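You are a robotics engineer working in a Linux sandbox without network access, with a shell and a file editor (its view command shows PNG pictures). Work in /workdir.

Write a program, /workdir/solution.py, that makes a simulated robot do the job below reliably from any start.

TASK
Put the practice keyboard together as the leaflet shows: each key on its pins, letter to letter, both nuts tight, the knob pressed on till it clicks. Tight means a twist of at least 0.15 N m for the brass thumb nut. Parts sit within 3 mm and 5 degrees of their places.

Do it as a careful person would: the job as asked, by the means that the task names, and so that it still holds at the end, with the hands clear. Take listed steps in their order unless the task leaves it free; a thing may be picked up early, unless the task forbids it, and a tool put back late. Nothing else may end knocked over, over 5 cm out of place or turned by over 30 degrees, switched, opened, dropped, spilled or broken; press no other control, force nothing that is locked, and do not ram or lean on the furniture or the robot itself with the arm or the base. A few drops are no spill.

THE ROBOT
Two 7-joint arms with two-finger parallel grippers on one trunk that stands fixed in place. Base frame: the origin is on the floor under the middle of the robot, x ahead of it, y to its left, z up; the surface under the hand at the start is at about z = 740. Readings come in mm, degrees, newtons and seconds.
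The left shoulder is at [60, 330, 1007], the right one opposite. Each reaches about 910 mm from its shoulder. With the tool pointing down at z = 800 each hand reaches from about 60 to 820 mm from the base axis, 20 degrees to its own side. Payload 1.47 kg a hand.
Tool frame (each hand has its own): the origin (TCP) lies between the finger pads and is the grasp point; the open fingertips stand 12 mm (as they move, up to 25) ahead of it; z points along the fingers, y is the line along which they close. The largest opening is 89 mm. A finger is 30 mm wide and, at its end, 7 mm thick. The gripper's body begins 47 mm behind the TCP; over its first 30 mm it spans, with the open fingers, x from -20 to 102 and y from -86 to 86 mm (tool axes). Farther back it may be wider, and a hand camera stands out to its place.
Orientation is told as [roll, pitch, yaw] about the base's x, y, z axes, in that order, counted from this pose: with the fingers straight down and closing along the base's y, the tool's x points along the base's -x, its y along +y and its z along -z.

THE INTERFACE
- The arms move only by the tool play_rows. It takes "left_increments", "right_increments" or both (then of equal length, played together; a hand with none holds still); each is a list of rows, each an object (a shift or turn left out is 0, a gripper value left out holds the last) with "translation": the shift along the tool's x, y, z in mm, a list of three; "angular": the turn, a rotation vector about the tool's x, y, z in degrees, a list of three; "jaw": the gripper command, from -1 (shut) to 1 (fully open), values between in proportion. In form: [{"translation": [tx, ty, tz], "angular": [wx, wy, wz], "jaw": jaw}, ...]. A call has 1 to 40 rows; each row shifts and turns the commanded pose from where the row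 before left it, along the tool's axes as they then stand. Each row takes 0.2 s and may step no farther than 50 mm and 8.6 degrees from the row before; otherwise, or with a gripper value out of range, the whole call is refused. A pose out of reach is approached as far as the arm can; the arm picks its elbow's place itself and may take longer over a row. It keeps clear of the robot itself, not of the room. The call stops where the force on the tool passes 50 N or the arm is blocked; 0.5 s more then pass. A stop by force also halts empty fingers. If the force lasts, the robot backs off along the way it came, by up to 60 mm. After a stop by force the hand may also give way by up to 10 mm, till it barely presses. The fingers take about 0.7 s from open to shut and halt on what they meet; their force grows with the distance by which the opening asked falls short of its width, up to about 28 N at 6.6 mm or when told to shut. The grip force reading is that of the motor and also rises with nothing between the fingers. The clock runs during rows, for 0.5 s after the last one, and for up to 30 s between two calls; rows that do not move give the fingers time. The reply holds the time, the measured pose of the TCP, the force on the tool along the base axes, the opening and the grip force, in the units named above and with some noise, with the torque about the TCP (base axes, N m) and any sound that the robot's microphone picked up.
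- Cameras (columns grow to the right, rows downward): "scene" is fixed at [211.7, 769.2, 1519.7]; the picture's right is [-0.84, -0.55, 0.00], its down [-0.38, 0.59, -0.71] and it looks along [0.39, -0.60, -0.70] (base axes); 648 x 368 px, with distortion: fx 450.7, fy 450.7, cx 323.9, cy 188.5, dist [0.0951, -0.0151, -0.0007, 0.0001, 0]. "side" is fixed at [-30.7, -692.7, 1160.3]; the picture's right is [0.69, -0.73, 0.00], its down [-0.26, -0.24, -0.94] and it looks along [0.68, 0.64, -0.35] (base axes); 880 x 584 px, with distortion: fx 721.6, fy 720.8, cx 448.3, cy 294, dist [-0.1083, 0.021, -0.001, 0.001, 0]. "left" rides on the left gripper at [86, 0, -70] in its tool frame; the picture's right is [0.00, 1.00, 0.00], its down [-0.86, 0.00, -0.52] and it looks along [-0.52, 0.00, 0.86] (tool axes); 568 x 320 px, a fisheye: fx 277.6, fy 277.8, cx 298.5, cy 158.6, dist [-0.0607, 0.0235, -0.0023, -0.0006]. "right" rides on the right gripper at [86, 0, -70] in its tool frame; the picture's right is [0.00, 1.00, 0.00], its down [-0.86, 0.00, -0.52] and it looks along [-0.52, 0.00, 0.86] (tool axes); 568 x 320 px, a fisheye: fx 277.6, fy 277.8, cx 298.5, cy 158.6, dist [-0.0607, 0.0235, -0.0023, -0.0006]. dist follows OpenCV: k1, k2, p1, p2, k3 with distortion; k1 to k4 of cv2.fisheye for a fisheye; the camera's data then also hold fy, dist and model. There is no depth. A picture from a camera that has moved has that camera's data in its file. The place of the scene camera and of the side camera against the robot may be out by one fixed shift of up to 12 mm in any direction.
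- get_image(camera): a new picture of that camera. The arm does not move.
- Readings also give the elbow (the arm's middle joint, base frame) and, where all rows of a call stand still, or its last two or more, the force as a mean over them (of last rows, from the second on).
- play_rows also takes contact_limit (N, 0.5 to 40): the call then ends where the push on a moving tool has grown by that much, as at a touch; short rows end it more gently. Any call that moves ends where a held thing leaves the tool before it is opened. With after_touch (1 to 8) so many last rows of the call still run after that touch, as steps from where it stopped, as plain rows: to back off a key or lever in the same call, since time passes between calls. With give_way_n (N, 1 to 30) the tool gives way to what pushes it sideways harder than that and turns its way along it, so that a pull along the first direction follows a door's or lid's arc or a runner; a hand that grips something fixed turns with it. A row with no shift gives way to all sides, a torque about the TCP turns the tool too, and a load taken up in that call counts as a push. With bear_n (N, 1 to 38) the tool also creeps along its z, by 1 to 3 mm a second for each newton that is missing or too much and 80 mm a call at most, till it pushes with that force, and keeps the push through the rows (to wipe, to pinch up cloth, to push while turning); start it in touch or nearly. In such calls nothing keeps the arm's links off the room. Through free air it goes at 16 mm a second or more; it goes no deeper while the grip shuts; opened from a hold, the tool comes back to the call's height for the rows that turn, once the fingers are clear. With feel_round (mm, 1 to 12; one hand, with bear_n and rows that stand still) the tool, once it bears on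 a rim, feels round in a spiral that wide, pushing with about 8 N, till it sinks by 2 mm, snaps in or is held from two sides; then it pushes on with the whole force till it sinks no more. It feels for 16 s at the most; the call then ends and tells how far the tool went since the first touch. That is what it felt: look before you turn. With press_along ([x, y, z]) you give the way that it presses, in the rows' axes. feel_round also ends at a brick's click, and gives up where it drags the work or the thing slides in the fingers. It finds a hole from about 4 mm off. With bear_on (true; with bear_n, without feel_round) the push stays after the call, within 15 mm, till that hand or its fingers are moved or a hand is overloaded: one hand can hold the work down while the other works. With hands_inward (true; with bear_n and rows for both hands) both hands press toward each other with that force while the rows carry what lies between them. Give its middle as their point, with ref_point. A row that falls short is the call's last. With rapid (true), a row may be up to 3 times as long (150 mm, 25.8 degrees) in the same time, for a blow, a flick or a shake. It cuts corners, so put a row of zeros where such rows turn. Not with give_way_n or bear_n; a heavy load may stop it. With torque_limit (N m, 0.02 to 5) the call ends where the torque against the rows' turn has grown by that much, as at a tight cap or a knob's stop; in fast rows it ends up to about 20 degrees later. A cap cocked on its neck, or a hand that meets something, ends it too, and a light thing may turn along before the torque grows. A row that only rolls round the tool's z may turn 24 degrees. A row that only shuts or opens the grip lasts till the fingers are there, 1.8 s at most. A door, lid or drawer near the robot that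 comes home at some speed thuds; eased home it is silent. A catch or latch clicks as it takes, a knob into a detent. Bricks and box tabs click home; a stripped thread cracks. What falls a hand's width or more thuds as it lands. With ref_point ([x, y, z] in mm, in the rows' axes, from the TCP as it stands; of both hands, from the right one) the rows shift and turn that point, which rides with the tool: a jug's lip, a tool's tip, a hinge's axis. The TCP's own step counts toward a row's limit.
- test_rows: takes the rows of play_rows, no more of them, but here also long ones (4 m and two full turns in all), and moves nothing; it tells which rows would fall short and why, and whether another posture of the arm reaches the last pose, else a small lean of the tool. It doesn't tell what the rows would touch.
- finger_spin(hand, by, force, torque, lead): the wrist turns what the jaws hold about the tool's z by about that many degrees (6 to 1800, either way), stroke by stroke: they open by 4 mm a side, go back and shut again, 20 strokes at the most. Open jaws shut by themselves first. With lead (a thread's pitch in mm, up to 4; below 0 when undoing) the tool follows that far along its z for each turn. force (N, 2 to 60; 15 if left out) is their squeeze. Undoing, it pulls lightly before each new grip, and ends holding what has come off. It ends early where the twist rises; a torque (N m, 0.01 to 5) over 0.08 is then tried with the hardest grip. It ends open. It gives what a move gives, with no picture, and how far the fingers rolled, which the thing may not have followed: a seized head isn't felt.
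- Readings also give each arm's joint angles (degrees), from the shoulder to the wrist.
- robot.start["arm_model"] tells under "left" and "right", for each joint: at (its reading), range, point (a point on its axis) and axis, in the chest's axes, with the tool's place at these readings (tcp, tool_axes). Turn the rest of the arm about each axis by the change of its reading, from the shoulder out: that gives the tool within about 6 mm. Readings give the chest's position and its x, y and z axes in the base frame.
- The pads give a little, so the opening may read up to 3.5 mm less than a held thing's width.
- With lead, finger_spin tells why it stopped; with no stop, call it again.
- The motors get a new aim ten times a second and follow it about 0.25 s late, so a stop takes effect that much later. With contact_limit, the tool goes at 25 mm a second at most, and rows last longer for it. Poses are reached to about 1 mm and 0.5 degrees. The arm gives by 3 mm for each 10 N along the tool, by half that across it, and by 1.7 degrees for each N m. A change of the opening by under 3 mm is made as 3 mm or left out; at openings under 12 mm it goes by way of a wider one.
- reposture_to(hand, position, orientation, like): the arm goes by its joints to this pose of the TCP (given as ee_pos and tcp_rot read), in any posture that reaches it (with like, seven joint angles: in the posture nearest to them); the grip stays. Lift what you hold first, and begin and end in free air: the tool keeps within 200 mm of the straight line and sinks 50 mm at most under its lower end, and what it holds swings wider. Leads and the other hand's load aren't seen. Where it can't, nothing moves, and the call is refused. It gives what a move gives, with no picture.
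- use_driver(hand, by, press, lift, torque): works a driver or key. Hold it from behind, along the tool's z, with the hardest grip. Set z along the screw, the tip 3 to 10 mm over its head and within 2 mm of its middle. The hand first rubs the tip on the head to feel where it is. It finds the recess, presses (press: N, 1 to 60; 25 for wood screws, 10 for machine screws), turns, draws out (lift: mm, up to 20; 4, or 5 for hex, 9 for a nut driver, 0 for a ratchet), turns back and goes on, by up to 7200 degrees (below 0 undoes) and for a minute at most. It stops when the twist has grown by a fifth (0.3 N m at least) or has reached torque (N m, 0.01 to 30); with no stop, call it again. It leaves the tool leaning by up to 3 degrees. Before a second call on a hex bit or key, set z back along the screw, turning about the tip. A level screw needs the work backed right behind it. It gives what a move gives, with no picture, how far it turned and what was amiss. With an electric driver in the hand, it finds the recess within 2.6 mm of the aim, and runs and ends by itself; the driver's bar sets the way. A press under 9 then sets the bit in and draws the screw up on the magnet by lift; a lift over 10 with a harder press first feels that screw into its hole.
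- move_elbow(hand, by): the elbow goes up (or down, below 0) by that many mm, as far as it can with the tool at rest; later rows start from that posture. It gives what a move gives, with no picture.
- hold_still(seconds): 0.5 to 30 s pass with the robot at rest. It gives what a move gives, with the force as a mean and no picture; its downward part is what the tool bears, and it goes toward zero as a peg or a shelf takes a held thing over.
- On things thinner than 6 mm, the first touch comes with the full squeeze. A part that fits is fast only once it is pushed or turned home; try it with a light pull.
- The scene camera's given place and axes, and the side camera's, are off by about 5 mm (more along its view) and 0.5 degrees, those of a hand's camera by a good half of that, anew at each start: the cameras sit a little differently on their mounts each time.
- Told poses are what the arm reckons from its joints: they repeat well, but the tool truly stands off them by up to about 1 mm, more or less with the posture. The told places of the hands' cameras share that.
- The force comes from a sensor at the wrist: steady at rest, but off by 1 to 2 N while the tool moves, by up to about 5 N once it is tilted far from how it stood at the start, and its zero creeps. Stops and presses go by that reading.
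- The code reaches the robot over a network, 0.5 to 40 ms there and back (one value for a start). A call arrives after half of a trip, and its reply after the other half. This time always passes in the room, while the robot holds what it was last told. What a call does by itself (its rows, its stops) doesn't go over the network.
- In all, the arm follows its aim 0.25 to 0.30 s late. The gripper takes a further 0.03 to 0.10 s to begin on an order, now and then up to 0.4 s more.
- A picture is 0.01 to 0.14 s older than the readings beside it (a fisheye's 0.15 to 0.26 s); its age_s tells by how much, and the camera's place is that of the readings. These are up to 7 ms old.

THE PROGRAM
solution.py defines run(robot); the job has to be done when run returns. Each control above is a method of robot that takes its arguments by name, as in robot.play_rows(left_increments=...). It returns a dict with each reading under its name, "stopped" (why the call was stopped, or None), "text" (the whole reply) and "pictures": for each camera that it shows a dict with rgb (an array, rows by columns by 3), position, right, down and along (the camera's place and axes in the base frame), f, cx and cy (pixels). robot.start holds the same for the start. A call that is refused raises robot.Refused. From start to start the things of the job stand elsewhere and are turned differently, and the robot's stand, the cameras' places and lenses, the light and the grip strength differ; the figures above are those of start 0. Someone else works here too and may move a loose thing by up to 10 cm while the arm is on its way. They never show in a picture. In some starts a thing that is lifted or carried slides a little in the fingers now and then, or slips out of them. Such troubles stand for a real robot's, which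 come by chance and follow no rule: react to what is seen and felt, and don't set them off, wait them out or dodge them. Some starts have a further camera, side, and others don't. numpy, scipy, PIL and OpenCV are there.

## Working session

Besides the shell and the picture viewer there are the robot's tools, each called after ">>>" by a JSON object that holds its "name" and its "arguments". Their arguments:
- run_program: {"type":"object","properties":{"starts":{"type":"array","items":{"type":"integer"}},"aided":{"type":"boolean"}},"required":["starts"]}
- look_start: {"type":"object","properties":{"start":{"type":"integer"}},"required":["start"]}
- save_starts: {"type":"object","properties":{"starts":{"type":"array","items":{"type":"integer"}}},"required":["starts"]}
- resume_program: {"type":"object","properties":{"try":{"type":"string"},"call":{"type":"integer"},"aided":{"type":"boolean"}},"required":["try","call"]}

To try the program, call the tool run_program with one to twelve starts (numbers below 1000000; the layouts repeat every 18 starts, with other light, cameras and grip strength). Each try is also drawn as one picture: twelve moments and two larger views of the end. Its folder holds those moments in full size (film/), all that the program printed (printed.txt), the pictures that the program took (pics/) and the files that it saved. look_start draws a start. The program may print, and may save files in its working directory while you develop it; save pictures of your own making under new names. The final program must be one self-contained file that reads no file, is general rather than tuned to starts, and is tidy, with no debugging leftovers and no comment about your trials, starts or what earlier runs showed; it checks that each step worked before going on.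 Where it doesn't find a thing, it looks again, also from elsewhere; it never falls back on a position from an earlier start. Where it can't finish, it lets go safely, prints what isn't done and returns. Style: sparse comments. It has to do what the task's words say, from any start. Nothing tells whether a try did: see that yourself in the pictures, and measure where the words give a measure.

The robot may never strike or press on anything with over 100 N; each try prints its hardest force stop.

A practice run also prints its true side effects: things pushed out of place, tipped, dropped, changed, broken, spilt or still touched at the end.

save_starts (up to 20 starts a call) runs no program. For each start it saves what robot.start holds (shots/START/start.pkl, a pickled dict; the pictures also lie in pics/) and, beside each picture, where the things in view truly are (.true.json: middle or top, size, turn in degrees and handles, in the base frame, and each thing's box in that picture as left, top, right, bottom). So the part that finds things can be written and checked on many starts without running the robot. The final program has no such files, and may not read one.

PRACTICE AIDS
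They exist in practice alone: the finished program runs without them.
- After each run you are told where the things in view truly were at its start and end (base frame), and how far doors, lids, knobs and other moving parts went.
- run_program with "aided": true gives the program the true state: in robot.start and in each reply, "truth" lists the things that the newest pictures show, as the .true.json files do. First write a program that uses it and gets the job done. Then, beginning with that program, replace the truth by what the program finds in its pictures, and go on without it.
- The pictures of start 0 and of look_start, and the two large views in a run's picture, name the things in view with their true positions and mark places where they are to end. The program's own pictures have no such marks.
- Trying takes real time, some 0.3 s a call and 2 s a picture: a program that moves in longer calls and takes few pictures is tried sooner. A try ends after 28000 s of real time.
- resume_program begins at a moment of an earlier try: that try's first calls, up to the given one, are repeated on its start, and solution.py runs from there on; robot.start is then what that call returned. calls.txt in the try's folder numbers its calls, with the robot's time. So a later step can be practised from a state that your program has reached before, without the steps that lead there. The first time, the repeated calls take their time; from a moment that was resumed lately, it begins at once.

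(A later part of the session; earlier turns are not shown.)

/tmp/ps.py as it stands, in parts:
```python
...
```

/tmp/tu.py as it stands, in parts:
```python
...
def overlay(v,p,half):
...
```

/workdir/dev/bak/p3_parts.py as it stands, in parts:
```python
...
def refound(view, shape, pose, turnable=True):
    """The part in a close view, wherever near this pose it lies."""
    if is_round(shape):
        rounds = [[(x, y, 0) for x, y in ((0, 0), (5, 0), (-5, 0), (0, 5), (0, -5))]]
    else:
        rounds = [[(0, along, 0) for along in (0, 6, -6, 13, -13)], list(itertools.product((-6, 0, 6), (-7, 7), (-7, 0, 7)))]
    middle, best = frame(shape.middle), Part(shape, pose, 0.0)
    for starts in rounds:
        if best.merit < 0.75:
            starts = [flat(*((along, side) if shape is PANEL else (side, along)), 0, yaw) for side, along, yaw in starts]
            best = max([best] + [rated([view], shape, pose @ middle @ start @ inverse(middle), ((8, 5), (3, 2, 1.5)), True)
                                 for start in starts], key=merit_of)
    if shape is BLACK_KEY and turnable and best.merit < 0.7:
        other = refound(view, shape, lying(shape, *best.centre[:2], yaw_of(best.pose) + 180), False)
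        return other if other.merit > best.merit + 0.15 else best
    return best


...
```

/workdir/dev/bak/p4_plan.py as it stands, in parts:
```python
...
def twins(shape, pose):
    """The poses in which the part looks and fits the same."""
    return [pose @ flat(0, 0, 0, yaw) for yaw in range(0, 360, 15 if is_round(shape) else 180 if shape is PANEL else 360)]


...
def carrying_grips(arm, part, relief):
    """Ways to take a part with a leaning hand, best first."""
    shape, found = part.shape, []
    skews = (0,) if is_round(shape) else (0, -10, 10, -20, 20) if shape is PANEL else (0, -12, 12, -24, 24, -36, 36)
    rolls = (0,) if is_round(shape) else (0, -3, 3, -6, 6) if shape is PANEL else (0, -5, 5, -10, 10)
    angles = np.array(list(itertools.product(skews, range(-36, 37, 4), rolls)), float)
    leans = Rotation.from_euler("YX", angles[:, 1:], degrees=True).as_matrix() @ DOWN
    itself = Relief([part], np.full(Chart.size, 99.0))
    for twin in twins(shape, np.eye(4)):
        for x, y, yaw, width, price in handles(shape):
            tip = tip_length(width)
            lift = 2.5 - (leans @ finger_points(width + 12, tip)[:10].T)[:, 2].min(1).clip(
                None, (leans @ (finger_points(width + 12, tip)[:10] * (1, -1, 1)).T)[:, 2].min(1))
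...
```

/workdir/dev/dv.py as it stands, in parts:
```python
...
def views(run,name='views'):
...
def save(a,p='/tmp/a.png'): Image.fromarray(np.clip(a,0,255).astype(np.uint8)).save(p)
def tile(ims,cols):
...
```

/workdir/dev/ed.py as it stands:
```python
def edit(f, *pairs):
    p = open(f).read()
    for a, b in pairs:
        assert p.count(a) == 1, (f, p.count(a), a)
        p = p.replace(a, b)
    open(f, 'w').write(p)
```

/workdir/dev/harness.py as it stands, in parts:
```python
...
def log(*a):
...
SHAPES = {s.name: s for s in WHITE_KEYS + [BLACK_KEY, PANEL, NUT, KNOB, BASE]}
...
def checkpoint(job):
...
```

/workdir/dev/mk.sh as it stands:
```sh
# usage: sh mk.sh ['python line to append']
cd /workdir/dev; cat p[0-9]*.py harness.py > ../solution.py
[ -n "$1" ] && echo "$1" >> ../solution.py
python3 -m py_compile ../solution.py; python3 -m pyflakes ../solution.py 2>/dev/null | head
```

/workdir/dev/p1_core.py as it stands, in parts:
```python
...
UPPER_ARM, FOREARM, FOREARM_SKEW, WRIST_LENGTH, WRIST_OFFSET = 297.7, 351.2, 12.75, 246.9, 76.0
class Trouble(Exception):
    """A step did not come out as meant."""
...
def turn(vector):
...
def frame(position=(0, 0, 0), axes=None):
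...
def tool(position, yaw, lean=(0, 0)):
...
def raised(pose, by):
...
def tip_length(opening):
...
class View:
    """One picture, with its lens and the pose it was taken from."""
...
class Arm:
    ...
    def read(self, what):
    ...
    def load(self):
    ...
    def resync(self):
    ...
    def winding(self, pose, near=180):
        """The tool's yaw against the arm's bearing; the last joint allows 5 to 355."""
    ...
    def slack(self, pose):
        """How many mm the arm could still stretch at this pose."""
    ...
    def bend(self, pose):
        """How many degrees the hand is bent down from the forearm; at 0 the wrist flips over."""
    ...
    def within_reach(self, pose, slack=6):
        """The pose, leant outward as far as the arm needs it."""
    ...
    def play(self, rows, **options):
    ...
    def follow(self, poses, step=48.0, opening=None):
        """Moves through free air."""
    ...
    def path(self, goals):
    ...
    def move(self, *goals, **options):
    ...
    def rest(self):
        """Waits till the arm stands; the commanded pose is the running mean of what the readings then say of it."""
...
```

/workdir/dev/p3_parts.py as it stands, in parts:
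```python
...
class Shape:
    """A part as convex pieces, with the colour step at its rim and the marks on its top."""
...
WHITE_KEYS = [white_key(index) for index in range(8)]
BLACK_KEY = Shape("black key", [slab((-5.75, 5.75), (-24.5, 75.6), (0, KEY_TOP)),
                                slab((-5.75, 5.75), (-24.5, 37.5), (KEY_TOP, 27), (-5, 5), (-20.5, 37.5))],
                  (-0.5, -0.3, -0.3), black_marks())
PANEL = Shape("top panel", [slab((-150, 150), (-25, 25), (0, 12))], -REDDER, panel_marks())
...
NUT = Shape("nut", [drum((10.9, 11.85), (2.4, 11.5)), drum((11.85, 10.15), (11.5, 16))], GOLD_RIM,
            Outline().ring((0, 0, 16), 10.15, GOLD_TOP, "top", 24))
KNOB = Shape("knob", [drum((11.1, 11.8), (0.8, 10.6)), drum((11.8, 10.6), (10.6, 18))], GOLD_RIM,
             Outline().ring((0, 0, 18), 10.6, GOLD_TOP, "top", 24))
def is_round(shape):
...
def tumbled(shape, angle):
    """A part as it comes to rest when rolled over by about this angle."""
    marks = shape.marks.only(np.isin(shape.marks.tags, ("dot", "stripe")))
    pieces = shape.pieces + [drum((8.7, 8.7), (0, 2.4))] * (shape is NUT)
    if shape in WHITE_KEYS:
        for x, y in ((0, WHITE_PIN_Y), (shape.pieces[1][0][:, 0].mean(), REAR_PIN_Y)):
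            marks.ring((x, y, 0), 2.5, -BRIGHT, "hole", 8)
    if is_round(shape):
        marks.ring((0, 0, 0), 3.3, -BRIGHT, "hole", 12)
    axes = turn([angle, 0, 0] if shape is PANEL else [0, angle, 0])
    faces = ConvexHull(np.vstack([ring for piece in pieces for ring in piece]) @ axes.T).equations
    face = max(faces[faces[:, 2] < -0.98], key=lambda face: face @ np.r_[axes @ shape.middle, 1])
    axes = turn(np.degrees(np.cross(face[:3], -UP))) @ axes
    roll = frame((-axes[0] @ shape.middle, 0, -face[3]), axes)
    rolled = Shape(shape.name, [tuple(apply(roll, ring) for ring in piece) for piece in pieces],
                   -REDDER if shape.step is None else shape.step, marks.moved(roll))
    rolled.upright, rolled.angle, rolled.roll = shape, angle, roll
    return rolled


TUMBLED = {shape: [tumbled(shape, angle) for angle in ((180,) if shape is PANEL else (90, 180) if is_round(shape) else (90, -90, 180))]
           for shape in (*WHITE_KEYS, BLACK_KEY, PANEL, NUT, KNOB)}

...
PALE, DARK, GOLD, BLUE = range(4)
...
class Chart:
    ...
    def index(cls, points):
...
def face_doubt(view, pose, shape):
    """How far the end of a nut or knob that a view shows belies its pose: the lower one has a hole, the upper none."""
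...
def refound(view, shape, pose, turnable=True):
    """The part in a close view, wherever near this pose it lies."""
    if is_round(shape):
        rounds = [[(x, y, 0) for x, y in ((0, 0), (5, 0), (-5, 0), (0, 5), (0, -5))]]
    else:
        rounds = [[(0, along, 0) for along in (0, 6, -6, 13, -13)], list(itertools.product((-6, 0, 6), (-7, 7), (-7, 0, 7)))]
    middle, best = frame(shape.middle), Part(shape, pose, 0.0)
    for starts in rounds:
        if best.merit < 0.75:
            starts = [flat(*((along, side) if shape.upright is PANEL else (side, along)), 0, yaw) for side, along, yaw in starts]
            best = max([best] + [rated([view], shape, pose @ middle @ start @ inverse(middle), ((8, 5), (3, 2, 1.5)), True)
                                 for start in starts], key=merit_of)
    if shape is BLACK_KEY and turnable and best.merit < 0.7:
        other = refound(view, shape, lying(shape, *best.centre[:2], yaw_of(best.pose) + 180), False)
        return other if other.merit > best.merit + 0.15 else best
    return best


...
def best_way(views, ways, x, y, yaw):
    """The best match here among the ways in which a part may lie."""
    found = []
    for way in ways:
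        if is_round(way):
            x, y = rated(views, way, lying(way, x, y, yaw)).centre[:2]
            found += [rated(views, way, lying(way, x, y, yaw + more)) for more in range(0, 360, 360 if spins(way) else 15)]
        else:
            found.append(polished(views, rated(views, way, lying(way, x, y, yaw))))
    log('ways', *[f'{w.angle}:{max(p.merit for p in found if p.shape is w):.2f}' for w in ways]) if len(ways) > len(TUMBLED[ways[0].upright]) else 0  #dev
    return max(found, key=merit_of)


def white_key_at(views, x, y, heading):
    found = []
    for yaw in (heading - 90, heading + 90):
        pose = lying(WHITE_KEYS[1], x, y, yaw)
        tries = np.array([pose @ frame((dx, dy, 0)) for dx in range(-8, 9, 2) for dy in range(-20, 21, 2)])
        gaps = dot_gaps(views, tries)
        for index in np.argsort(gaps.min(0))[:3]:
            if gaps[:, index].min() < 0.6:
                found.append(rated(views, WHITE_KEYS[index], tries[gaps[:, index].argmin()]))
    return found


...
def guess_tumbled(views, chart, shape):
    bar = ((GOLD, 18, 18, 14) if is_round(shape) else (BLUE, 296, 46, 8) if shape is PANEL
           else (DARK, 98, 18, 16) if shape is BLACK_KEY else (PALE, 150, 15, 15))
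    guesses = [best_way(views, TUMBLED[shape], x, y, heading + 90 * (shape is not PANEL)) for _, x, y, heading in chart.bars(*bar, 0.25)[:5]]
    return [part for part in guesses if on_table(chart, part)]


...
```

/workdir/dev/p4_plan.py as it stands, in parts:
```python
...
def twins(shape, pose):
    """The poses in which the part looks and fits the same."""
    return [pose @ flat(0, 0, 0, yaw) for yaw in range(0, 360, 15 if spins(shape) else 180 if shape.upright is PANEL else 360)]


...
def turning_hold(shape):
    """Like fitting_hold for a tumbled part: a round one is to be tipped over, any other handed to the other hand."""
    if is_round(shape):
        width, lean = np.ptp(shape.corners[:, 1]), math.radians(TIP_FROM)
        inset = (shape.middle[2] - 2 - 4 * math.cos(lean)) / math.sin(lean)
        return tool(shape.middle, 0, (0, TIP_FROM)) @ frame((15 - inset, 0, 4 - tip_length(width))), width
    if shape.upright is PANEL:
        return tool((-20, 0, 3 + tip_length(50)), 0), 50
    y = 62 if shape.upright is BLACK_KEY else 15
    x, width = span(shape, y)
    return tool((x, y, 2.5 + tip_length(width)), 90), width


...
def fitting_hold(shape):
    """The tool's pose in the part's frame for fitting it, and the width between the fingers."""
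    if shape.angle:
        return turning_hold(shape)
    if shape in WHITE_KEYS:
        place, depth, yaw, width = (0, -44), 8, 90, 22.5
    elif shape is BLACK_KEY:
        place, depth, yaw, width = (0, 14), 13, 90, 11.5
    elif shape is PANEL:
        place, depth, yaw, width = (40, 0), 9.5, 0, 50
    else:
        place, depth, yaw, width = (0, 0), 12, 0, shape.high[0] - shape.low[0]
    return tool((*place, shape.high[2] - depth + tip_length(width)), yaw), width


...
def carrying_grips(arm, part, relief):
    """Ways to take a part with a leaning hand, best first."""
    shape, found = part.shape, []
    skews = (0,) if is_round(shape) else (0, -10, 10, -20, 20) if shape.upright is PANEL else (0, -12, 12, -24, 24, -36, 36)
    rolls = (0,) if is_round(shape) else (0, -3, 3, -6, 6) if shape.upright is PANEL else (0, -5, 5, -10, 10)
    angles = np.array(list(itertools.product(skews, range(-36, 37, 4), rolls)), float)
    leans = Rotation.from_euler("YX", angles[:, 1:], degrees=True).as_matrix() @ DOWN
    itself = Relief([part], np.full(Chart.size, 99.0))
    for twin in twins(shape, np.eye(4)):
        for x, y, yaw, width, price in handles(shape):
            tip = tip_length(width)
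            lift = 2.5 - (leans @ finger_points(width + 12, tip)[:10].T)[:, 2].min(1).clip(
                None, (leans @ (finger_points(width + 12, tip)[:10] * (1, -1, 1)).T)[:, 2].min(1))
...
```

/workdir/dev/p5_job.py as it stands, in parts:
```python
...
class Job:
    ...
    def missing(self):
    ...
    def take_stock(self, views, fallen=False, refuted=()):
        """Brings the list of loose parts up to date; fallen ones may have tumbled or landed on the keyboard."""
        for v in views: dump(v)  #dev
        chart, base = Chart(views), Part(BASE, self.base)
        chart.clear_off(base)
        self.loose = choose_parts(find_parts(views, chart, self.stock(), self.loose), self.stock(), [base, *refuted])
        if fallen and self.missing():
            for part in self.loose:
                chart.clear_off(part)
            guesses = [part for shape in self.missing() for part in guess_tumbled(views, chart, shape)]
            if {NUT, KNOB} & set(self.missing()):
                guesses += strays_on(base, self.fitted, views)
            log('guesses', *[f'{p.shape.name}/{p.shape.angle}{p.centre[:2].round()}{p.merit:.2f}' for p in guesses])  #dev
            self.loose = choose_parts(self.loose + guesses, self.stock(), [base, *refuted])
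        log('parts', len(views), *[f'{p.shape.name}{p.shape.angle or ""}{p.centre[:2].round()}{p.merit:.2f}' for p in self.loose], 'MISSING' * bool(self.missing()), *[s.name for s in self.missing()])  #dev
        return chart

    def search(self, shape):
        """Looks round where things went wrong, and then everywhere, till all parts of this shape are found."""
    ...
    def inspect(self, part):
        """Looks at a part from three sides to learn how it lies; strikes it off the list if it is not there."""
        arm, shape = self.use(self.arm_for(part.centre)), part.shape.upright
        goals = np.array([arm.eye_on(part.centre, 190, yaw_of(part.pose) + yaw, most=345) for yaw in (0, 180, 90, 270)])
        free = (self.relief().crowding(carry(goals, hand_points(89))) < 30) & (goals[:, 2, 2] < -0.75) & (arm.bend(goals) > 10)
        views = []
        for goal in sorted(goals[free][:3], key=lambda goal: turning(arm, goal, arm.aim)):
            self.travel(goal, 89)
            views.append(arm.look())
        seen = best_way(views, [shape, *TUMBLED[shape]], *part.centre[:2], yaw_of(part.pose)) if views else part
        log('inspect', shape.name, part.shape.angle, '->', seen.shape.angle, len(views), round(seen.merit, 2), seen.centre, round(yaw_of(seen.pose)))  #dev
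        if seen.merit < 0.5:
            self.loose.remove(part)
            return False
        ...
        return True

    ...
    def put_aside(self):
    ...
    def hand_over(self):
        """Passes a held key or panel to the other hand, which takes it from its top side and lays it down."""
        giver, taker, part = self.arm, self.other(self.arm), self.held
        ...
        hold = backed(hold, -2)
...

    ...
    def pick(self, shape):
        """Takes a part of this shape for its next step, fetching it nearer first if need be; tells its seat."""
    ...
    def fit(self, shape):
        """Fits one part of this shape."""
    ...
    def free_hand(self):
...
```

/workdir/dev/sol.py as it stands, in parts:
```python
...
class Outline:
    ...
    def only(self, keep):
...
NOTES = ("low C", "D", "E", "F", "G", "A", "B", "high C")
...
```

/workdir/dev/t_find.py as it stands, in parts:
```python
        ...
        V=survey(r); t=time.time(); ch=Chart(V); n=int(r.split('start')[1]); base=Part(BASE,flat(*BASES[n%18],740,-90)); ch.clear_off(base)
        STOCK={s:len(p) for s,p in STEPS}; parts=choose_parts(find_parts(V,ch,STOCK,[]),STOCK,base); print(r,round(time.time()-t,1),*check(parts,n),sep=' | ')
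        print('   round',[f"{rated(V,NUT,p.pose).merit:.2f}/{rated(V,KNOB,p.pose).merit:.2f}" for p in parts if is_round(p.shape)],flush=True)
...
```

```bash
cd /workdir/dev; sed -i 's/STOCK,base); print/STOCK,[base]); print/' t_find.py; cat > /tmp/rg.py <<'E'
import sys,time; sys.path.insert(0,'/tmp')
from ps import *
T=pickle.load(open('/tmp/takes.pkl','rb'))
def mk(d):
    v=View.__new__(View); v.__dict__.update(d); v.masks={}; v.rgb=v.rgb.astype(np.float32); return v
S={s.name:s for s in TUMBLED}; M={}
for r,k,name,pose,d,tr,sp in T:
    s=S[name]
    if not is_round(s): continue
    v=mk(d); p=refound(v,s,pose); f=face_doubt(v,p.pose,s)
    M.setdefault(name,[]).append((p.merit,f))
    if f>.2 or p.merit<.6: print(r,k,name,round(p.merit,2),round(f,2))
for n,m in M.items(): print(n,len(m),np.percentile(m,(0,5,50,95,100),axis=0).T.round(2).tolist())
E
python3 /tmp/rg.py & python3 t_find.py 017_start5{4,5,6,7,8,9} 017_start6{0,1,2,3,4,8} 2>&1 | cut -c1-170; wait
```

```text
013_start9 61 nut 0.59 0.0
014_start38 63 nut 0.57 0.0
014_start41 74 nut 0.29 1.0
014_start41 79 nut 0.23 1.0
014_start41 84 nut 0.25 1.0
014_start41 89 nut 0.24 1.0
014_start53 99 nut 0.2 1.0
014_start53 104 nut 0.26 1.0
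014_start53 109 nut 0.29 1.0
nut 40 [[0.2, 0.24, 0.79, 0.96, 0.98], [0.0, 0.0, 0.0, 1.0, 1.0]]
knob 8 [[0.88, 0.89, 0.96, 0.99, 0.99], [0.0, 0.0, 0.0, 0.0, 0.0]]
017_start54 | 9.3 | knob [776. 371.] m0.97
   round ['0.98/0.70', '0.84/0.96', '0.94/0.68']
017_start55 | 7.8 | knob [351. 261.] m0.89
   round ['0.89/0.65', '0.73/0.89', '0.82/0.49']
017_start56 | 7.6 | black key d3.2 a0.9 m0.99 | top panel d0.5 a-0.0 m0.67 | knob [665. 529.] m0.96
   round ['0.81/0.96', '0.74/0.52', '0.74/0.55']
017_start57 | 7.5 | knob [487. 486.] m0.94
   round ['0.75/0.94', '0.92/0.72', '0.88/0.63']
017_start58 | 7.5 | knob [637. 583.] m0.93
   round ['0.95/0.67', '0.77/0.93', '0.89/0.58']
017_start59 | 8.0 | knob [671. 448.] m0.99
   round ['0.85/0.99', '0.86/0.73', '0.84/0.60']
017_start60 | 7.8 | top panel d0.7 a-0.2 m0.66 | knob [496. 422.] m0.91
   round ['0.80/0.90', '0.81/0.66', '0.70/0.47']
017_start61 | 6.9 | knob [718. 376.] m0.93
   round ['0.81/0.93', '0.92/0.67', '0.90/0.67']
017_start62 | 7.7 | knob [795. 474.] m0.93
   round ['0.77/0.93', '0.83/0.61', '0.72/0.59']
017_start63 | 9.1 | top panel d1.0 a0.0 m0.68 | knob [424. 401.] m0.88
   round ['0.83/0.88', '0.88/0.67', '0.87/0.62']
017_start64 | 9.0 | knob [539. 351.] m0.91
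   round ['0.76/0.91', '0.81/0.52', '0.70/0.49']
017_start68 | 8.0 | knob [575. 607.] m0.91
   round ['0.73/0.91', '0.85/0.61', '0.78/0.56']
```

```bash
cd /workdir/dev; cat > /tmp/q.py <<'E'
import sys; sys.path.insert(0,'/tmp')
from tu import *
sol.log=print
ims=[]
for r,s,p,ks in (('019_start3',KNOB,(465,508),(120,121,122)),('019_start3',KNOB,(465,508),(123,127)),('019_start2',KNOB,(664,531),(115,116,131)),('019_start2',KNOB,(521,525),(152,153,155)),('019_start2',KNOB,(675,233),(115,116,117))):
    V=[views(r)[k] for k in ks]; t=time.time()
    q=best_way(V,[s,*TUMBLED[s]],*p,0); print(r,d(q),round(time.time()-t,1))
    ims+=[overlay(v,q,22) for v in V]
save(tile(ims,5))
E
python3 /tmp/q.py
```

```text
ways 0:0.39 90:0.81 180:0.90
019_start3 knob/180 [465. 508.] y0 m0.90 0.7
ways 0:0.18 90:0.57 180:0.66
019_start3 knob/180 [464. 509.] y-0 m0.66 0.4
ways 0:0.45 90:0.89 180:-0.01
019_start2 knob/90 [665. 529.] y170 m0.89 0.6
ways 0:0.36 90:0.76 180:-0.12
019_start2 knob/90 [520. 524.] y-135 m0.76 0.2
ways 0:0.56 90:0.60 180:0.07
019_start2 knob/90 [674. 240.] y135 m0.60 0.2
```

```bash
cd /workdir/dev; cat > /tmp/e.py <<'E'
import sys; sys.path.insert(0,'/workdir/dev')
from ed import edit
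edit('p3_parts.py',
('marks = shape.marks.only(np.isin(shape.marks.tags, ("dot", "stripe")))\n    pieces','marks = shape.marks.only(shape.marks.tags == "dot")\n    pieces'),
('axes = turn([angle, 0, 0] if shape is PANEL else [0, angle, 0])','axes = turn([0, angle, 0])'),
('''TUMBLED = {shape: [tumbled(shape, angle) for angle in ((180,) if shape is PANEL else (90, 180) if is_round(shape) else (90, -90, 180))]
           for shape in (*WHITE_KEYS, BLACK_KEY, PANEL, NUT, KNOB)}''','''TUMBLED = {shape: [tumbled(shape, angle) for angle in ((90, 180) if is_round(shape) else (90, 180, -90))]
           for shape in (*WHITE_KEYS, BLACK_KEY, NUT, KNOB)}'''),
('if shape.upright is PANEL else (side, along)','if shape is PANEL else (side, along)'),
('''    bar = ((GOLD, 18, 18, 14) if is_round(shape) else (BLUE, 296, 46, 8) if shape is PANEL
           else (DARK, 98, 18, 16) if shape is BLACK_KEY else (PALE, 150, 15, 15))
''','''    bar = (GOLD, 18, 18, 14) if is_round(shape) else (DARK, 98, 18, 16) if shape is BLACK_KEY else (PALE, 150, 15, 15)
'''),
('heading + 90 * (shape is not PANEL))','heading + 90)'),
("if len(ways) > len(TUMBLED[ways[0].upright]) else 0","if not ways[0].angle else 0"))
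edit('p4_plan.py',
('180 if shape.upright is PANEL else 360','180 if shape is PANEL else 360'),
('''    if shape.upright is PANEL:
        return tool((-20, 0, 3 + tip_length(50)), 0), 50
''',''),
('    if shape.upright is PANEL:\n        return [(x, 0','    if shape is PANEL:\n        return [(x, 0'),
('20) if shape.upright is PANEL','20) if shape is PANEL'),('6) if shape.upright is PANEL','6) if shape is PANEL'),
('is to be tipped over, any other handed','is to be tipped over, a key handed'))
edit('p5_job.py',('for shape in self.missing() for part in guess_tumbled','for shape in self.missing() if shape in TUMBLED for part in guess_tumbled'),
('*TUMBLED[shape]]','*TUMBLED.get(shape, ())]'),('Passes a held key or panel','Passes a held key'))
E
python3 /tmp/e.py; cat > x_drop.py <<'E'

_rng = np.random.default_rng()
DRILL = [('black key', 2), *[(str(n), 1) for n in _rng.choice(NOTES, 3, replace=False)], ('nut', 2), ('knob', 2)]
FIT = False
class Done(Exception): pass
_DROPS = {}
_pick = Job.pick
def _pick2(self, shape):
    seat = _pick(self, shape)
    arm = self.arm
    if not shape.angle and _DROPS.get(shape.name, 0) > 0:
        _DROPS[shape.name] -= 1
        up = arm.within_reach(raised(arm.aim, 95), 20)
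        roll = _rng.uniform(45, 70)
        tries = [frame(up[:3, 3], turn([0, 0, y]) @ up[:3, :3]) for y in (0, 30, -30, 60, -60, 90, -90, 120, -120)]
        tries = [(u, u @ frame(axes=turn([s * roll, 0, 0]))) for u in tries for s in (1, -1)]
        ok = lambda g: (arm.slack(g) > 30 and arm.bend(g) > 15 and 70 < arm.winding(g) < 290
                        and -280 < g[1, 3] - WRIST_LENGTH * g[1, 2] and g[0, 3] - WRIST_LENGTH * g[0, 2] < 680)
        tries = [t for t in tries if ok(t[1]) and 40 < arm.winding(t[0]) < 320]
        arm.follow([up])
        if tries:
            up = tries[0][0]; arm.move(up); arm.follow([tries[0][1]])
        arm.rest(); arm.resync()
        log('DROP', shape.name, round(roll) if tries else 0, arm.pose[:3, 3])
        arm.play([{'jaw': 0.5}])
        arm.follow([up])
        raise Trouble('provoked')
    if not shape.angle and not FIT:
        self.put_aside(); raise Done
    return seat
Job.pick = _pick2
def _assemble(self):
    for name, count in DRILL:
        shape = SHAPES[name]; _DROPS[name] = count; setbacks, recovered = 0, True
        log('DRILL', name)
        while setbacks < 6:
            try:
                if not recovered:
                    self.free_hand(); self.search(shape); recovered = True
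                    if shape in self.missing(): log('LOST', name); break
                self.fit(shape)
            except Done:
                log('DONE', name, setbacks); break
            except Trouble as trouble:
                log('TROUBLE', trouble, self.arm.pose[:3, 3]); checkpoint(self)
                setbacks, recovered = setbacks + ('provoked' not in str(trouble)), False
        else:
            log('GAVEUP', name); self.free_hand()
Job.assemble = _assemble
_fit = Job.fit
def _fit2(self, shape):
    ways = [p for p in self.loose if p.shape.upright is shape]
    hidden = [p for p in ways if not p.shape.angle] if any(p.shape.angle for p in ways) else []
    for p in hidden: p.shape = Shape('x', shape.pieces)
    try: _fit(self, shape)
    finally:
        for p in hidden: p.shape = shape
Job.fit = _fit2
E
sh mk.sh "$(cat x_drop.py)"
```

```text
(no output)
```

```bash
cd /workdir/dev; python3 - <<'E'
s=open('x_drop.py').read()
a=s.index('def _fit2')
s=s[:a]+'''def _fit2(self, shape):
    for _ in range(4):
        ways = [p.shape for p in self.loose if p.shape.upright is shape and p.shape.angle]
        if ways:
            self.pick(ways[0]); (self.tip_over if is_round(shape) else self.hand_over)()
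    _fit(self, shape)
Job.fit = _fit2
'''
open('x_drop.py','w').write(s)
E
sh mk.sh "$(cat x_drop.py)"
```

```text
(no output)
```

>>> {"name": "run_program", "arguments": {"starts": [1,2,4,6,7,11]}}

```text
start 1: the program ran to its end; ended at 1291 s after 724 calls; force stops 0; side effects: none; picture: runs/020_start1/film.png
truly, at the start (base frame, mm): low c piano key middle [752.0, 362.0, 748.0], turned -102.0 degrees; black piano key middle [529.0, 283.0, 753.0], turned -95.0 degrees; note d piano key middle [761.0, -261.0, 748.0], turned 131.0 degrees; black piano key middle [416.0, -296.0, 753.0], turned 134.0 degrees; note e piano key middle [514.0, 538.0, 748.0], turned -90.0 degrees; note f piano key middle [594.0, -246.0, 748.0], turned -70.0 degrees; black piano key middle [646.0, -353.0, 753.0], turned -163.0 degrees; note g piano key middle [466.0, 379.0, 748.0], turned 111.0 degrees; black piano key middle [643.0, 602.0, 753.0], turned 160.0 degrees; note a piano key middle [421.0, -18.0, 748.0], turned -156.0 degrees; black piano key middle [792.0, 14.0, 753.0], turned 179.0 degrees; note b piano key middle [768.0, 446.0, 748.0], turned -113.0 degrees; high c piano key middle [721.0, 305.0, 748.0], turned -87.0 degrees; top panel middle [723.0, 65.0, 746.0], turned -88.0 degrees; brass thumb nut middle [507.0, -125.0, 748.0], turned 42.0 degrees; brass thumb nut middle [423.0, -203.0, 748.0], turned 82.0 degrees
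truly, at the end (base frame, mm): low c piano key middle [753.0, 361.0, 748.0], turned -101.0 degrees; black piano key middle [529.0, 283.0, 753.0], turned -95.0 degrees; note d piano key middle [761.0, -261.0, 748.0], turned 131.0 degrees; black piano key middle [416.0, -296.0, 753.0], turned 134.0 degrees; note e piano key middle [386.0, 359.0, 748.0], turned 90.0 degrees; note f piano key middle [594.0, -246.0, 748.0], turned -70.0 degrees; black piano key middle [388.0, 108.0, 753.0], turned 120.0 degrees; note g piano key middle [434.0, 456.0, 748.0], turned 60.0 degrees; black piano key middle [643.0, 602.0, 753.0], turned 160.0 degrees; note a piano key middle [421.0, -18.0, 748.0], turned -156.0 degrees; black piano key middle [792.0, 14.0, 753.0], turned 179.0 degrees; note b piano key middle [578.0, -144.0, 748.0], turned 120.0 degrees; high c piano key middle [721.0, 305.0, 748.0], turned -87.0 degrees; top panel middle [723.0, 65.0, 746.0], turned -88.0 degrees; brass thumb nut middle [387.0, -119.0, 748.0], turned 79.0 degrees; brass thumb nut middle [422.0, -204.0, 748.0], turned 79.0 degrees
Not fitted: 5 x black key, 1 x low C, 1 x D, 1 x E, 1 x F, 1 x G, 1 x A, 1 x B, 1 x high C, 1 x top panel, 2 x nut, 1 x knob

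start 2: the program ran to its end; ended at 1022 s after 582 calls; force stops 0; side effects: none; picture: runs/020_start2/film.png
truly, at the start (base frame, mm): low c piano key middle [855.0, 506.0, 748.0], turned -109.0 degrees; black piano key middle [549.0, 573.0, 753.0], turned -87.0 degrees; note d piano key middle [606.0, -228.0, 748.0], turned 95.0 degrees; black piano key middle [733.0, -268.0, 753.0], turned -37.0 degrees; note e piano key middle [536.0, 494.0, 748.0], turned -76.0 degrees; note f piano key middle [848.0, -180.0, 748.0], turned -103.0 degrees; black piano key middle [431.0, -257.0, 753.0], turned 166.0 degrees; note g piano key middle [400.0, 385.0, 748.0], turned -79.0 degrees; black piano key middle [576.0, 378.0, 753.0], turned -57.0 degrees; note a piano key middle [352.0, 64.0, 748.0], turned 172.0 degrees; black piano key middle [576.0, -103.0, 753.0], turned 87.0 degrees; note b piano key middle [723.0, 415.0, 748.0], turned -93.0 degrees; high c piano key middle [380.0, 227.0, 748.0], turned 32.0 degrees; top panel middle [719.0, 194.0, 746.0], turned -87.0 degrees; brass thumb nut middle [765.0, -120.0, 748.0], turned 81.0 degrees; brass thumb nut middle [665.0, -138.0, 748.0], turned -54.0 degrees
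truly, at the end (base frame, mm): low c piano key middle [457.0, 406.0, 748.0], turned 90.0 degrees; black piano key middle [546.0, 574.0, 753.0], turned -87.0 degrees; note d piano key middle [606.0, -228.0, 748.0], turned 95.0 degrees; black piano key middle [733.0, -268.0, 753.0], turned -37.0 degrees; note e piano key middle [536.0, 494.0, 748.0], turned -76.0 degrees; note f piano key middle [652.0, -72.0, 748.0], turned -90.0 degrees; black piano key middle [431.0, -257.0, 753.0], turned 166.0 degrees; note g piano key middle [202.0, 427.0, 748.0], turned -9.0 degrees; black piano key middle [577.0, 371.0, 753.0], turned -60.0 degrees; note a piano key middle [352.0, 64.0, 748.0], turned 172.0 degrees; black piano key middle [421.0, 20.0, 753.0], turned 30.0 degrees; note b piano key middle [723.0, 415.0, 748.0], turned -93.0 degrees; high c piano key middle [380.0, 227.0, 748.0], turned 32.0 degrees; top panel middle [719.0, 194.0, 746.0], turned -87.0 degrees; brass thumb nut middle [765.0, -120.0, 748.0], turned 81.0 degrees; brass thumb nut middle [675.0, -144.0, 748.0], turned -140.0 degrees
Not fitted: 5 x black key, 1 x low C, 1 x D, 1 x E, 1 x F, 1 x G, 1 x A, 1 x B, 1 x high C, 1 x top panel, 2 x nut, 1 x knob

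start 4: the program ran to its end; ended at 1181 s after 651 calls; force stops 0; side effects: none; picture: runs/020_start4/film.png
truly, at the start (base frame, mm): low c piano key middle [633.0, 381.0, 748.0], turned 110.0 degrees; black piano key middle [391.0, 141.0, 753.0], turned 103.0 degrees; note d piano key middle [747.0, -303.0, 748.0], turned -18.0 degrees; black piano key middle [382.0, -51.0, 753.0], turned 85.0 degrees; note e piano key middle [573.0, 492.0, 748.0], turned 77.0 degrees; note f piano key middle [585.0, -260.0, 748.0], turned -1.0 degrees; black piano key middle [450.0, -339.0, 753.0], turned -127.0 degrees; note g piano key middle [281.0, 275.0, 748.0], turned 100.0 degrees; black piano key middle [415.0, 426.0, 753.0], turned -5.0 degrees; note a piano key middle [442.0, -172.0, 748.0], turned 79.0 degrees; black piano key middle [637.0, -129.0, 753.0], turned -85.0 degrees; note b piano key middle [849.0, 352.0, 748.0], turned -35.0 degrees; high c piano key middle [642.0, 292.0, 748.0], turned -94.0 degrees; top panel middle [728.0, 87.0, 746.0], turned -83.0 degrees; brass thumb nut middle [613.0, -392.0, 748.0], turned 26.0 degrees; brass thumb nut middle [660.0, -192.0, 748.0], turned 158.0 degrees
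truly, at the end (base frame, mm): low c piano key middle [529.0, -120.0, 748.0], turned 90.0 degrees; black piano key middle [391.0, 141.0, 753.0], turned 103.0 degrees; note d piano key middle [410.0, 265.0, 748.0], turned 0.0 degrees; black piano key middle [382.0, -51.0, 753.0], turned 85.0 degrees; note e piano key middle [573.0, 492.0, 748.0], turned 77.0 degrees; note f piano key middle [584.0, -260.0, 748.0], turned -1.0 degrees; black piano key middle [450.0, -339.0, 753.0], turned -127.0 degrees; note g piano key middle [482.0, 360.0, 748.0], turned 0.0 degrees; black piano key middle [415.0, 426.0, 753.0], turned -5.0 degrees; note a piano key middle [442.0, -172.0, 748.0], turned 79.0 degrees; black piano key middle [434.0, 48.0, 753.0], turned 0.0 degrees; note b piano key middle [849.0, 352.0, 748.0], turned -35.0 degrees; high c piano key middle [642.0, 292.0, 748.0], turned -93.0 degrees; top panel middle [728.0, 87.0, 746.0], turned -83.0 degrees; brass thumb nut middle [613.0, -392.0, 748.0], turned 26.0 degrees; brass thumb nut middle [650.0, -168.0, 748.0], turned 26.0 degrees
Not fitted: 5 x black key, 1 x low C, 1 x D, 1 x E, 1 x F, 1 x G, 1 x A, 1 x B, 1 x high C, 1 x top panel, 2 x nut, 1 x knob

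start 6: the program ran to its end; ended at 1417 s after 707 calls; force stops 0; side effects: none; picture: runs/020_start6/film.png
truly, at the start (base frame, mm): low c piano key middle [751.0, 290.0, 748.0], turned -75.0 degrees; black piano key middle [634.0, 404.0, 753.0], turned -17.0 degrees; note d piano key middle [653.0, -324.0, 748.0], turned 97.0 degrees; black piano key middle [448.0, -136.0, 753.0], turned 4.0 degrees; note e piano key middle [552.0, 562.0, 748.0], turned 64.0 degrees; note f piano key middle [852.0, -321.0, 748.0], turned -33.0 degrees; black piano key middle [358.0, -139.0, 753.0], turned 52.0 degrees; note g piano key middle [517.0, 341.0, 748.0], turned -81.0 degrees; black piano key middle [760.0, 518.0, 753.0], turned -83.0 degrees; note a piano key middle [394.0, 19.0, 748.0], turned -137.0 degrees; black piano key middle [517.0, -159.0, 753.0], turned 180.0 degrees; note b piano key middle [792.0, 415.0, 748.0], turned -74.0 degrees; high c piano key middle [445.0, 475.0, 748.0], turned 97.0 degrees; top panel middle [770.0, 80.0, 746.0], turned -91.0 degrees; brass thumb nut middle [827.0, 71.0, 748.0], turned -171.0 degrees; brass thumb nut middle [682.0, -181.0, 748.0], turned 148.0 degrees
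truly, at the end (base frame, mm): low c piano key middle [751.0, 290.0, 748.0], turned -75.0 degrees; black piano key middle [634.0, 404.0, 753.0], turned -17.0 degrees; note d piano key middle [410.0, 120.0, 748.0], turned 90.0 degrees; black piano key middle [448.0, -136.0, 753.0], turned 4.0 degrees; note e piano key middle [552.0, 562.0, 748.0], turned 64.0 degrees; note f piano key middle [410.0, 192.0, 748.0], turned 90.0 degrees; black piano key middle [358.0, -139.0, 753.0], turned 52.0 degrees; note g piano key middle [387.0, 337.0, 748.0], turned -30.0 degrees; black piano key middle [760.0, 518.0, 753.0], turned -83.0 degrees; note a piano key middle [394.0, 19.0, 748.0], turned -137.0 degrees; black piano key middle [438.0, 22.0, 755.0], turned -95.0 degrees; note b piano key middle [792.0, 415.0, 748.0], turned -74.0 degrees; high c piano key middle [445.0, 475.0, 748.0], turned 97.0 degrees; top panel middle [770.0, 80.0, 746.0], turned -91.0 degrees; brass thumb nut middle [650.0, -120.0, 748.0], turned -173.0 degrees; brass thumb nut middle [576.0, -198.0, 752.0], turned -149.0 degrees
Not fitted: 5 x black key, 1 x low C, 1 x D, 1 x E, 1 x F, 1 x G, 1 x A, 1 x B, 1 x high C, 1 x top panel, 2 x nut, 1 x knob

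start 7: the program ran to its end; ended at 1470 s after 802 calls; force stops 0; side effects: none; picture: runs/020_start7/film.png
truly, at the start (base frame, mm): low c piano key middle [723.0, 284.0, 748.0], turned -89.0 degrees; black piano key middle [501.0, 237.0, 753.0], turned -83.0 degrees; note d piano key middle [770.0, -361.0, 748.0], turned -127.0 degrees; black piano key middle [377.0, 73.0, 753.0], turned -75.0 degrees; note e piano key middle [381.0, 428.0, 748.0], turned -120.0 degrees; note f piano key middle [698.0, -210.0, 748.0], turned -88.0 degrees; black piano key middle [482.0, -376.0, 753.0], turned -59.0 degrees; note g piano key middle [554.0, 358.0, 748.0], turned 122.0 degrees; black piano key middle [704.0, 493.0, 753.0], turned 39.0 degrees; note a piano key middle [576.0, -219.0, 748.0], turned 7.0 degrees; black piano key middle [692.0, -155.0, 753.0], turned -104.0 degrees; note b piano key middle [841.0, 350.0, 748.0], turned 84.0 degrees; high c piano key middle [703.0, 230.0, 748.0], turned -100.0 degrees; top panel middle [735.0, 30.0, 746.0], turned -88.0 degrees; brass thumb nut middle [511.0, -176.0, 748.0], turned 45.0 degrees; brass thumb nut middle [533.0, -440.0, 748.0], turned 3.0 degrees
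truly, at the end (base frame, mm): low c piano key middle [387.0, -72.0, 748.0], turned -150.0 degrees; black piano key middle [504.0, 253.0, 753.0], turned -60.0 degrees; note d piano key middle [770.0, -361.0, 748.0], turned -127.0 degrees; black piano key middle [264.0, 126.0, 753.0], turned 72.0 degrees; note e piano key middle [379.0, 425.0, 748.0], turned -123.0 degrees; note f piano key middle [386.0, 145.0, 748.0], turned 30.0 degrees; black piano key middle [482.0, -376.0, 753.0], turned -59.0 degrees; note g piano key middle [554.0, 358.0, 748.0], turned 122.0 degrees; black piano key middle [704.0, 493.0, 753.0], turned 39.0 degrees; note a piano key middle [386.0, 287.0, 748.0], turned 120.0 degrees; black piano key middle [433.0, -1.0, 753.0], turned 180.0 degrees; note b piano key middle [841.0, 350.0, 748.0], turned 84.0 degrees; high c piano key middle [703.0, 230.0, 748.0], turned -100.0 degrees; top panel middle [735.0, 30.0, 746.0], turned -88.0 degrees; brass thumb nut middle [674.0, 312.0, 748.0], turned -97.0 degrees; brass thumb nut middle [533.0, -440.0, 748.0], turned 3.0 degrees
Not fitted: 5 x black key, 1 x low C, 1 x D, 1 x E, 1 x F, 1 x G, 1 x A, 1 x B, 1 x high C, 1 x top panel, 2 x nut, 1 x knob

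start 11: the program ran to its end; ended at 1839 s after 941 calls; force stops 0; side effects: kb note e on the floor; picture: runs/020_start11/film.png
truly, at the start (base frame, mm): low c piano key middle [688.0, 352.0, 748.0], turned -88.0 degrees; black piano key middle [351.0, 220.0, 753.0], turned 71.0 degrees; note d piano key middle [402.0, -108.0, 748.0], turned -86.0 degrees; black piano key middle [365.0, -61.0, 753.0], turned 81.0 degrees; note e piano key middle [510.0, 551.0, 748.0], turned 108.0 degrees; note f piano key middle [732.0, -248.0, 748.0], turned -74.0 degrees; black piano key middle [464.0, -240.0, 753.0], turned -157.0 degrees; note g piano key middle [477.0, 385.0, 748.0], turned 93.0 degrees; black piano key middle [627.0, 467.0, 753.0], turned 109.0 degrees; note a piano key middle [576.0, -126.0, 748.0], turned -66.0 degrees; black piano key middle [727.0, -181.0, 753.0], turned 95.0 degrees; note b piano key middle [807.0, 502.0, 748.0], turned 156.0 degrees; high c piano key middle [678.0, 289.0, 748.0], turned -99.0 degrees; top panel middle [733.0, 76.0, 746.0], turned -95.0 degrees; brass thumb nut middle [412.0, 2.0, 748.0], turned 154.0 degrees; brass thumb nut middle [572.0, -294.0, 748.0], turned 34.0 degrees
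truly, at the end (base frame, mm): low c piano key middle [385.0, -168.0, 748.0], turned 90.0 degrees; black piano key middle [351.0, 220.0, 753.0], turned 71.0 degrees; note d piano key middle [403.0, -109.0, 748.0], turned -87.0 degrees; black piano key middle [363.0, -77.0, 753.0], turned 68.0 degrees; note e piano key middle [8.0, 680.0, 11.0], turned -16.0 degrees; note f piano key middle [732.0, -248.0, 748.0], turned -74.0 degrees; black piano key middle [421.0, 95.0, 753.0], turned 30.0 degrees; note g piano key middle [477.0, 385.0, 748.0], turned 93.0 degrees; black piano key middle [627.0, 467.0, 753.0], turned 109.0 degrees; note a piano key middle [576.0, -126.0, 748.0], turned -66.0 degrees; black piano key middle [727.0, -181.0, 753.0], turned 95.0 degrees; note b piano key middle [385.0, 288.0, 748.0], turned 60.0 degrees; high c piano key middle [678.0, 289.0, 748.0], turned -99.0 degrees; top panel middle [733.0, 76.0, 746.0], turned -95.0 degrees; brass thumb nut middle [602.0, -217.0, 748.0], turned -47.0 degrees; brass thumb nut middle [572.0, -294.0, 748.0], turned 34.0 degrees
Not fitted: 5 x black key, 1 x low C, 1 x D, 1 x E, 1 x F, 1 x G, 1 x A, 1 x B, 1 x high C, 1 x top panel, 2 x nut, 1 x knob
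```

```bash
cd /workdir; cat > /tmp/dr.sh <<'E'
for r in "$@"; do echo "== $r"; grep -h "TROUBLE\|missed\|handed\|inspect\|ways\|drag\|DR[IO]\|DONE\|LOST\|GAVE\|unflip\|travel\|fetch" /workdir/runs/$r/log.txt | grep -v provoked | sed 's/np.float64//g; s/array//g; s/  */ /g; s/\[ /[/g; s/^\[\([0-9]*\) [0-9]*\]/\1/' | awk '/ ways /{$1="";$2="";w=$0;next} /inspect/{print $0 " |" w; next} /handed/{print $1,$2,$3,$4,$5; next} /fetch/{print $1,$2,$3,$4,$5,$6; next} {print}' | cut -c1-150; done
E
sh /tmp/dr.sh 020_start1 020_start2 020_start4
```

```text
== 020_start1
50 DRILL black key
61 DROP black key 69 [641.7 -342.6 886.2]
79 inspect black key 0 -> 180 1 0.96 [643.97 -371.92 753.28] 117 |  0:0.58 90:0.59 180:0.96 -90:0.48
79 fetch black key right 17
104 handed right 12.0 11.6
109 travel left 456 2 [396. 96. 793.13]
124 DROP black key 52 [397.3 94.7 886.8]
148 inspect black key -90 -> -90 3 0.94 [404.38 128.89 745.54] 77 |  0:0.37 90:0.58 180:0.29 -90:0.94
161 handed left 16.0 12.0
180 DONE black key 0
180 DRILL B
193 DROP B 48 [727.3 463.1 879.5]
217 inspect B 180 -> 180 3 0.93 [663.25 465.26 747.69] 136 |  0:0.07 90:0.42 180:0.93 -90:0.30
230 handed left 12.4 22.4
234 travel right 459 2 [616.11 -122. 787.13]
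249 DONE B 0
249 DRILL G
261 DROP G 68 [507.3 394.4 879.5]
285 inspect G 0 -> 0 3 0.97 [433.5 471.65 747.73] 128 |  0:0.97 90:0.34 180:0.64 -90:0.37
285 fetch G left 24 [-1.68
307 DONE G 0
307 DRILL E
318 DROP E 64 [469.5 538.7 879.7]
342 inspect E 0 -> 0 3 0.96 [337.3 534.16 747.91] 158 |  0:0.96 90:0.50 180:0.57 -90:0.35
353 DONE E 0
353 DRILL nut
364 DROP nut 45 [506.3 -125.7 875.4]
389 inspect nut 90 -> 180 3 0.87 [567.31 -117.42 747.62] -149 |  0:0.26 90:0.56 180:0.87
389 fetch nut right 127 [0.
420 inspect nut 90 -> 90 3 0.77 [385.36 -124.36 751.95] 122 |  0:0.50 90:0.77 180:0.07
440 inspect nut 0 -> 0 3 0.63 [387.12 -123.92 748.99] 120 |  0:0.63 90:0.50 180:0.24
451 DROP nut 55 [387. -124.8 875.7]
475 inspect nut 0 -> 90 3 0.71 [314.66 -118.27 751.82] -77 |  0:0.35 90:0.71 180:-0.06
475 fetch nut right 13 [0.
506 inspect nut 0 -> 0 3 0.63 [380.7 -115.07 748.95] -60 |  0:0.63 90:0.51 180:0.23
513 TROUBLE the right arm was stopped: stopped in row 2 (right hand): the held thing left the tool; the commanded pose is now the measured one [422.7 
534 inspect nut 0 -> 0 3 0.88 [421.43 -204.04 748.91] 1 |  0:0.88 90:0.58 180:0.28
545 DONE nut 1
545 DRILL knob
557 DROP knob 55 [349.9 261. 878.3]
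581 inspect knob 0 -> 90 3 0.71 [446.02 233.04 751.88] -12 |  0:0.42 90:0.71 180:-0.14
581 fetch knob left 14 [0.
612 inspect knob 0 -> 0 3 0.88 [408.52 285.96 748.91] -120 |  0:0.88 90:0.57 180:0.33
623 DROP knob 60 [409.3 285.9 876.9]
647 inspect knob 180 -> 180 3 0.76 [330.61 289.58 748.96] 91 |  0:0.29 90:0.48 180:0.76
670 inspect knob 90 -> 90 3 0.17 [389.34 241.18 751.84] 166 |  0:0.14 90:0.17 180:-0.24
670 TROUBLE no knob was found [379.9 228.8 843.8]
690 inspect knob 0 -> 90 3 0.75 [380.51 247.64 751.83] -116 |  0:0.38 90:0.75 180:-0.08
710 inspect knob 0 -> 0 3 0.93 [409.9 261.75 748.89] -90 |  0:0.93 90:0.57 180:0.33
721 DONE knob 1
== 020_start2
53 DRILL black key
64 DROP black key 67 [587.8 -103.1 885.2]
88 inspect black key -90 -> -90 3 0.81 [591.68 -117.44 745.62] 125 |  0:0.17 90:0.56 180:0.30 -90:0.81
104 handed left 16.0 12.2
124 DROP black key 62 [425.6 11. 884.7]
148 inspect black key 90 -> 90 3 0.92 [422.87 14.25 745.43] 139 |  0:0.33 90:0.92 180:0.27 -90:0.61
161 handed right 16.0 12.2
180 DONE black key 0
180 DRILL G
180 fetch G left 13 [-1.68
202 DROP G 55 [373.6 362.2 881.2]
228 inspect G 0 -> 0 3 0.96 [202.78 426.73 748.27] -9 |  0:0.96 90:0.30 180:0.53 -90:0.35
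234 TROUBLE a place was out of the left arm's reach [196.1 381.6 833.9]
242 TROUBLE a place was out of the left arm's reach [233.7 393.4 937.3]
249 TROUBLE a place was out of the left arm's reach [234.3 393.7 937.8]
256 TROUBLE a place was out of the left arm's reach [234. 393.9 937.9]
263 TROUBLE a place was out of the left arm's reach [234.1 393.2 937.8]
270 TROUBLE a place was out of the left arm's reach [233. 394.4 937.5]
270 GAVEUP G
272 DRILL low C
272 fetch low C left 64
279 missed 0.0 0.0
281 TROUBLE the fingers missed the low C [784.3 530.4 789.2]
294 travel left 146 2 [824.4 465.95 841.1 ]
303 inspect low C 0 -> 0 3 0.92 [813.15 469. 749.25] -106 |  0:0.92 90:0.36 180:0.56 -90:0.47
303 fetch low C left 49
325 DROP low C 53 [520.3 405.6 881.5]
349 inspect low C 0 -> 0 3 0.96 [472.87 406.91 748.9 ] 96 |  0:0.96 90:0.33 180:0.53 -90:0.54
360 DONE low C 1
360 DRILL F
360 fetch F right 44 [-0.
381 DROP F 0 [607.7 -72.1 879.7]
406 inspect F 0 -> 0 3 0.98 [657.26 -71.8 747.77] -79 |  0:0.98 90:0.34 180:0.54 -90:0.44
417 DONE F 0
417 DRILL nut
426 DROP nut 0 [665.3 -137.9 876. ]
450 inspect nut 0 -> 0 3 0.88 [665.16 -137.8 749.05] 0 |  0:0.88 90:0.66 180:0.29
461 DROP nut 50 [666. -138. 875.3]
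485 inspect nut 0 -> 0 3 0.91 [677.84 -158.77 749.06] 0 |  0:0.91 90:0.64 180:0.31
496 DONE nut 0
496 DRILL knob
507 DROP knob 0 [665. 534.1 878. ]
533 inspect knob 0 -> 0 3 0.9 [665.46 533.9 749.57] 0 |  0:0.90 90:0.48 180:0.33
542 DROP knob 0 [665.6 534.5 878.7]
567 inspect knob 0 -> 0 3 0.91 [616.1 586.61 749.63] 1 |  0:0.91 90:0.49 180:0.32
578 DONE knob 0
== 020_start4
52 DRILL black key
61 DROP black key 0 [624.7 -130.9 885.3]
87 inspect black key -90 -> -90 3 0.79 [614.09 -176.13 745.2 ] -16 |  0:0.28 90:0.59 180:0.28 -90:0.79
87 fetch black key right 47
113 handed left 16.0 12.2
132 DROP black key 59 [427.8 60.6 885.8]
156 inspect black key 90 -> 90 3 0.92 [412.01 62.15 745.49] 135 |  0:0.41 90:0.92 180:0.29 -90:0.62
169 handed right 16.0 12.2
188 DONE black key 0
188 DRILL low C
199 DROP low C 69 [675.4 397.3 878.6]
223 inspect low C 180 -> 180 3 0.83 [639.66 342.06 747.86] 115 |  0:0.14 90:0.31 180:0.83 -90:0.46
236 handed left 13.3 22.4
241 travel right 461 2 [574. -120. 787.13]
256 DONE low C 0
256 DRILL D
256 travel right 263 3 [732.49 -345.49 832.96]
265 DROP D 0 [732.7 -345.8 879.3]
271 travel right 276 3 [754.49 -328.32 937.48]
290 inspect D 90 -> 90 3 0.83 [769.13 -318.2 751.64] -14 |  0:-0.13 90:0.83 180:0.35 -90:0.76
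303 handed right 16.0 22.4
323 DONE D 0
323 DRILL G
334 DROP G 48 [324.7 283.7 880.7]
359 inspect G 0 -> 0 3 0.96 [273.37 366. 748.17] 99 |  0:0.96 90:0.32 180:0.60 -90:0.38
370 DONE G 0
370 DRILL nut
382 DROP nut 51 [660.8 -193.3 875.9]
406 inspect nut 180 -> 180 3 0.9 [675.15 -329.08 747.67] 90 |  0:0.25 90:0.60 180:0.90
427 inspect nut 90 -> 90 3 0.76 [675.96 -196.28 751.63] 121 |  0:0.47 90:0.76 180:0.07
447 inspect nut 0 -> 0 3 0.71 [652.18 -171.19 748.95] 120 |  0:0.71 90:0.52 180:0.23
457 DROP nut 0 [652.6 -171.1 875. ]
481 inspect nut 0 -> 0 3 0.95 [652.37 -170.7 748.75] 0 |  0:0.95 90:0.61 180:0.32
492 DONE nut 0
492 DRILL knob
503 DROP knob 0 [634.3 582.2 876.5]
530 inspect knob 0 -> 0 3 0.89 [665.2 509.22 748.42] -1 |  0:0.89 90:0.45 180:0.29
540 DROP knob 0 [664.8 508.4 876.2]
564 inspect knob 0 -> 180 3 0.76 [690.12 480.24 748.44] 0 |  0:0.27 90:0.53 180:0.76
564 fetch knob left 16 [0.
595 inspect knob 90 -> 90 3 0.38 [697.95 440.32 751.67] 90 |  0:0.15 90:0.38 180:0.05
595 TROUBLE no knob was found [686.1 427.5 842.7]
615 inspect knob 0 -> 90 3 0.9 [698.06 439.58 751.52] -88 |  0:0.45 90:0.90 180:-0.01
635 inspect knob 0 -> 0 3 0.93 [697.31 409.68 748.44] -90 |  0:0.93 90:0.47 180:0.34
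647 DONE knob 1
```

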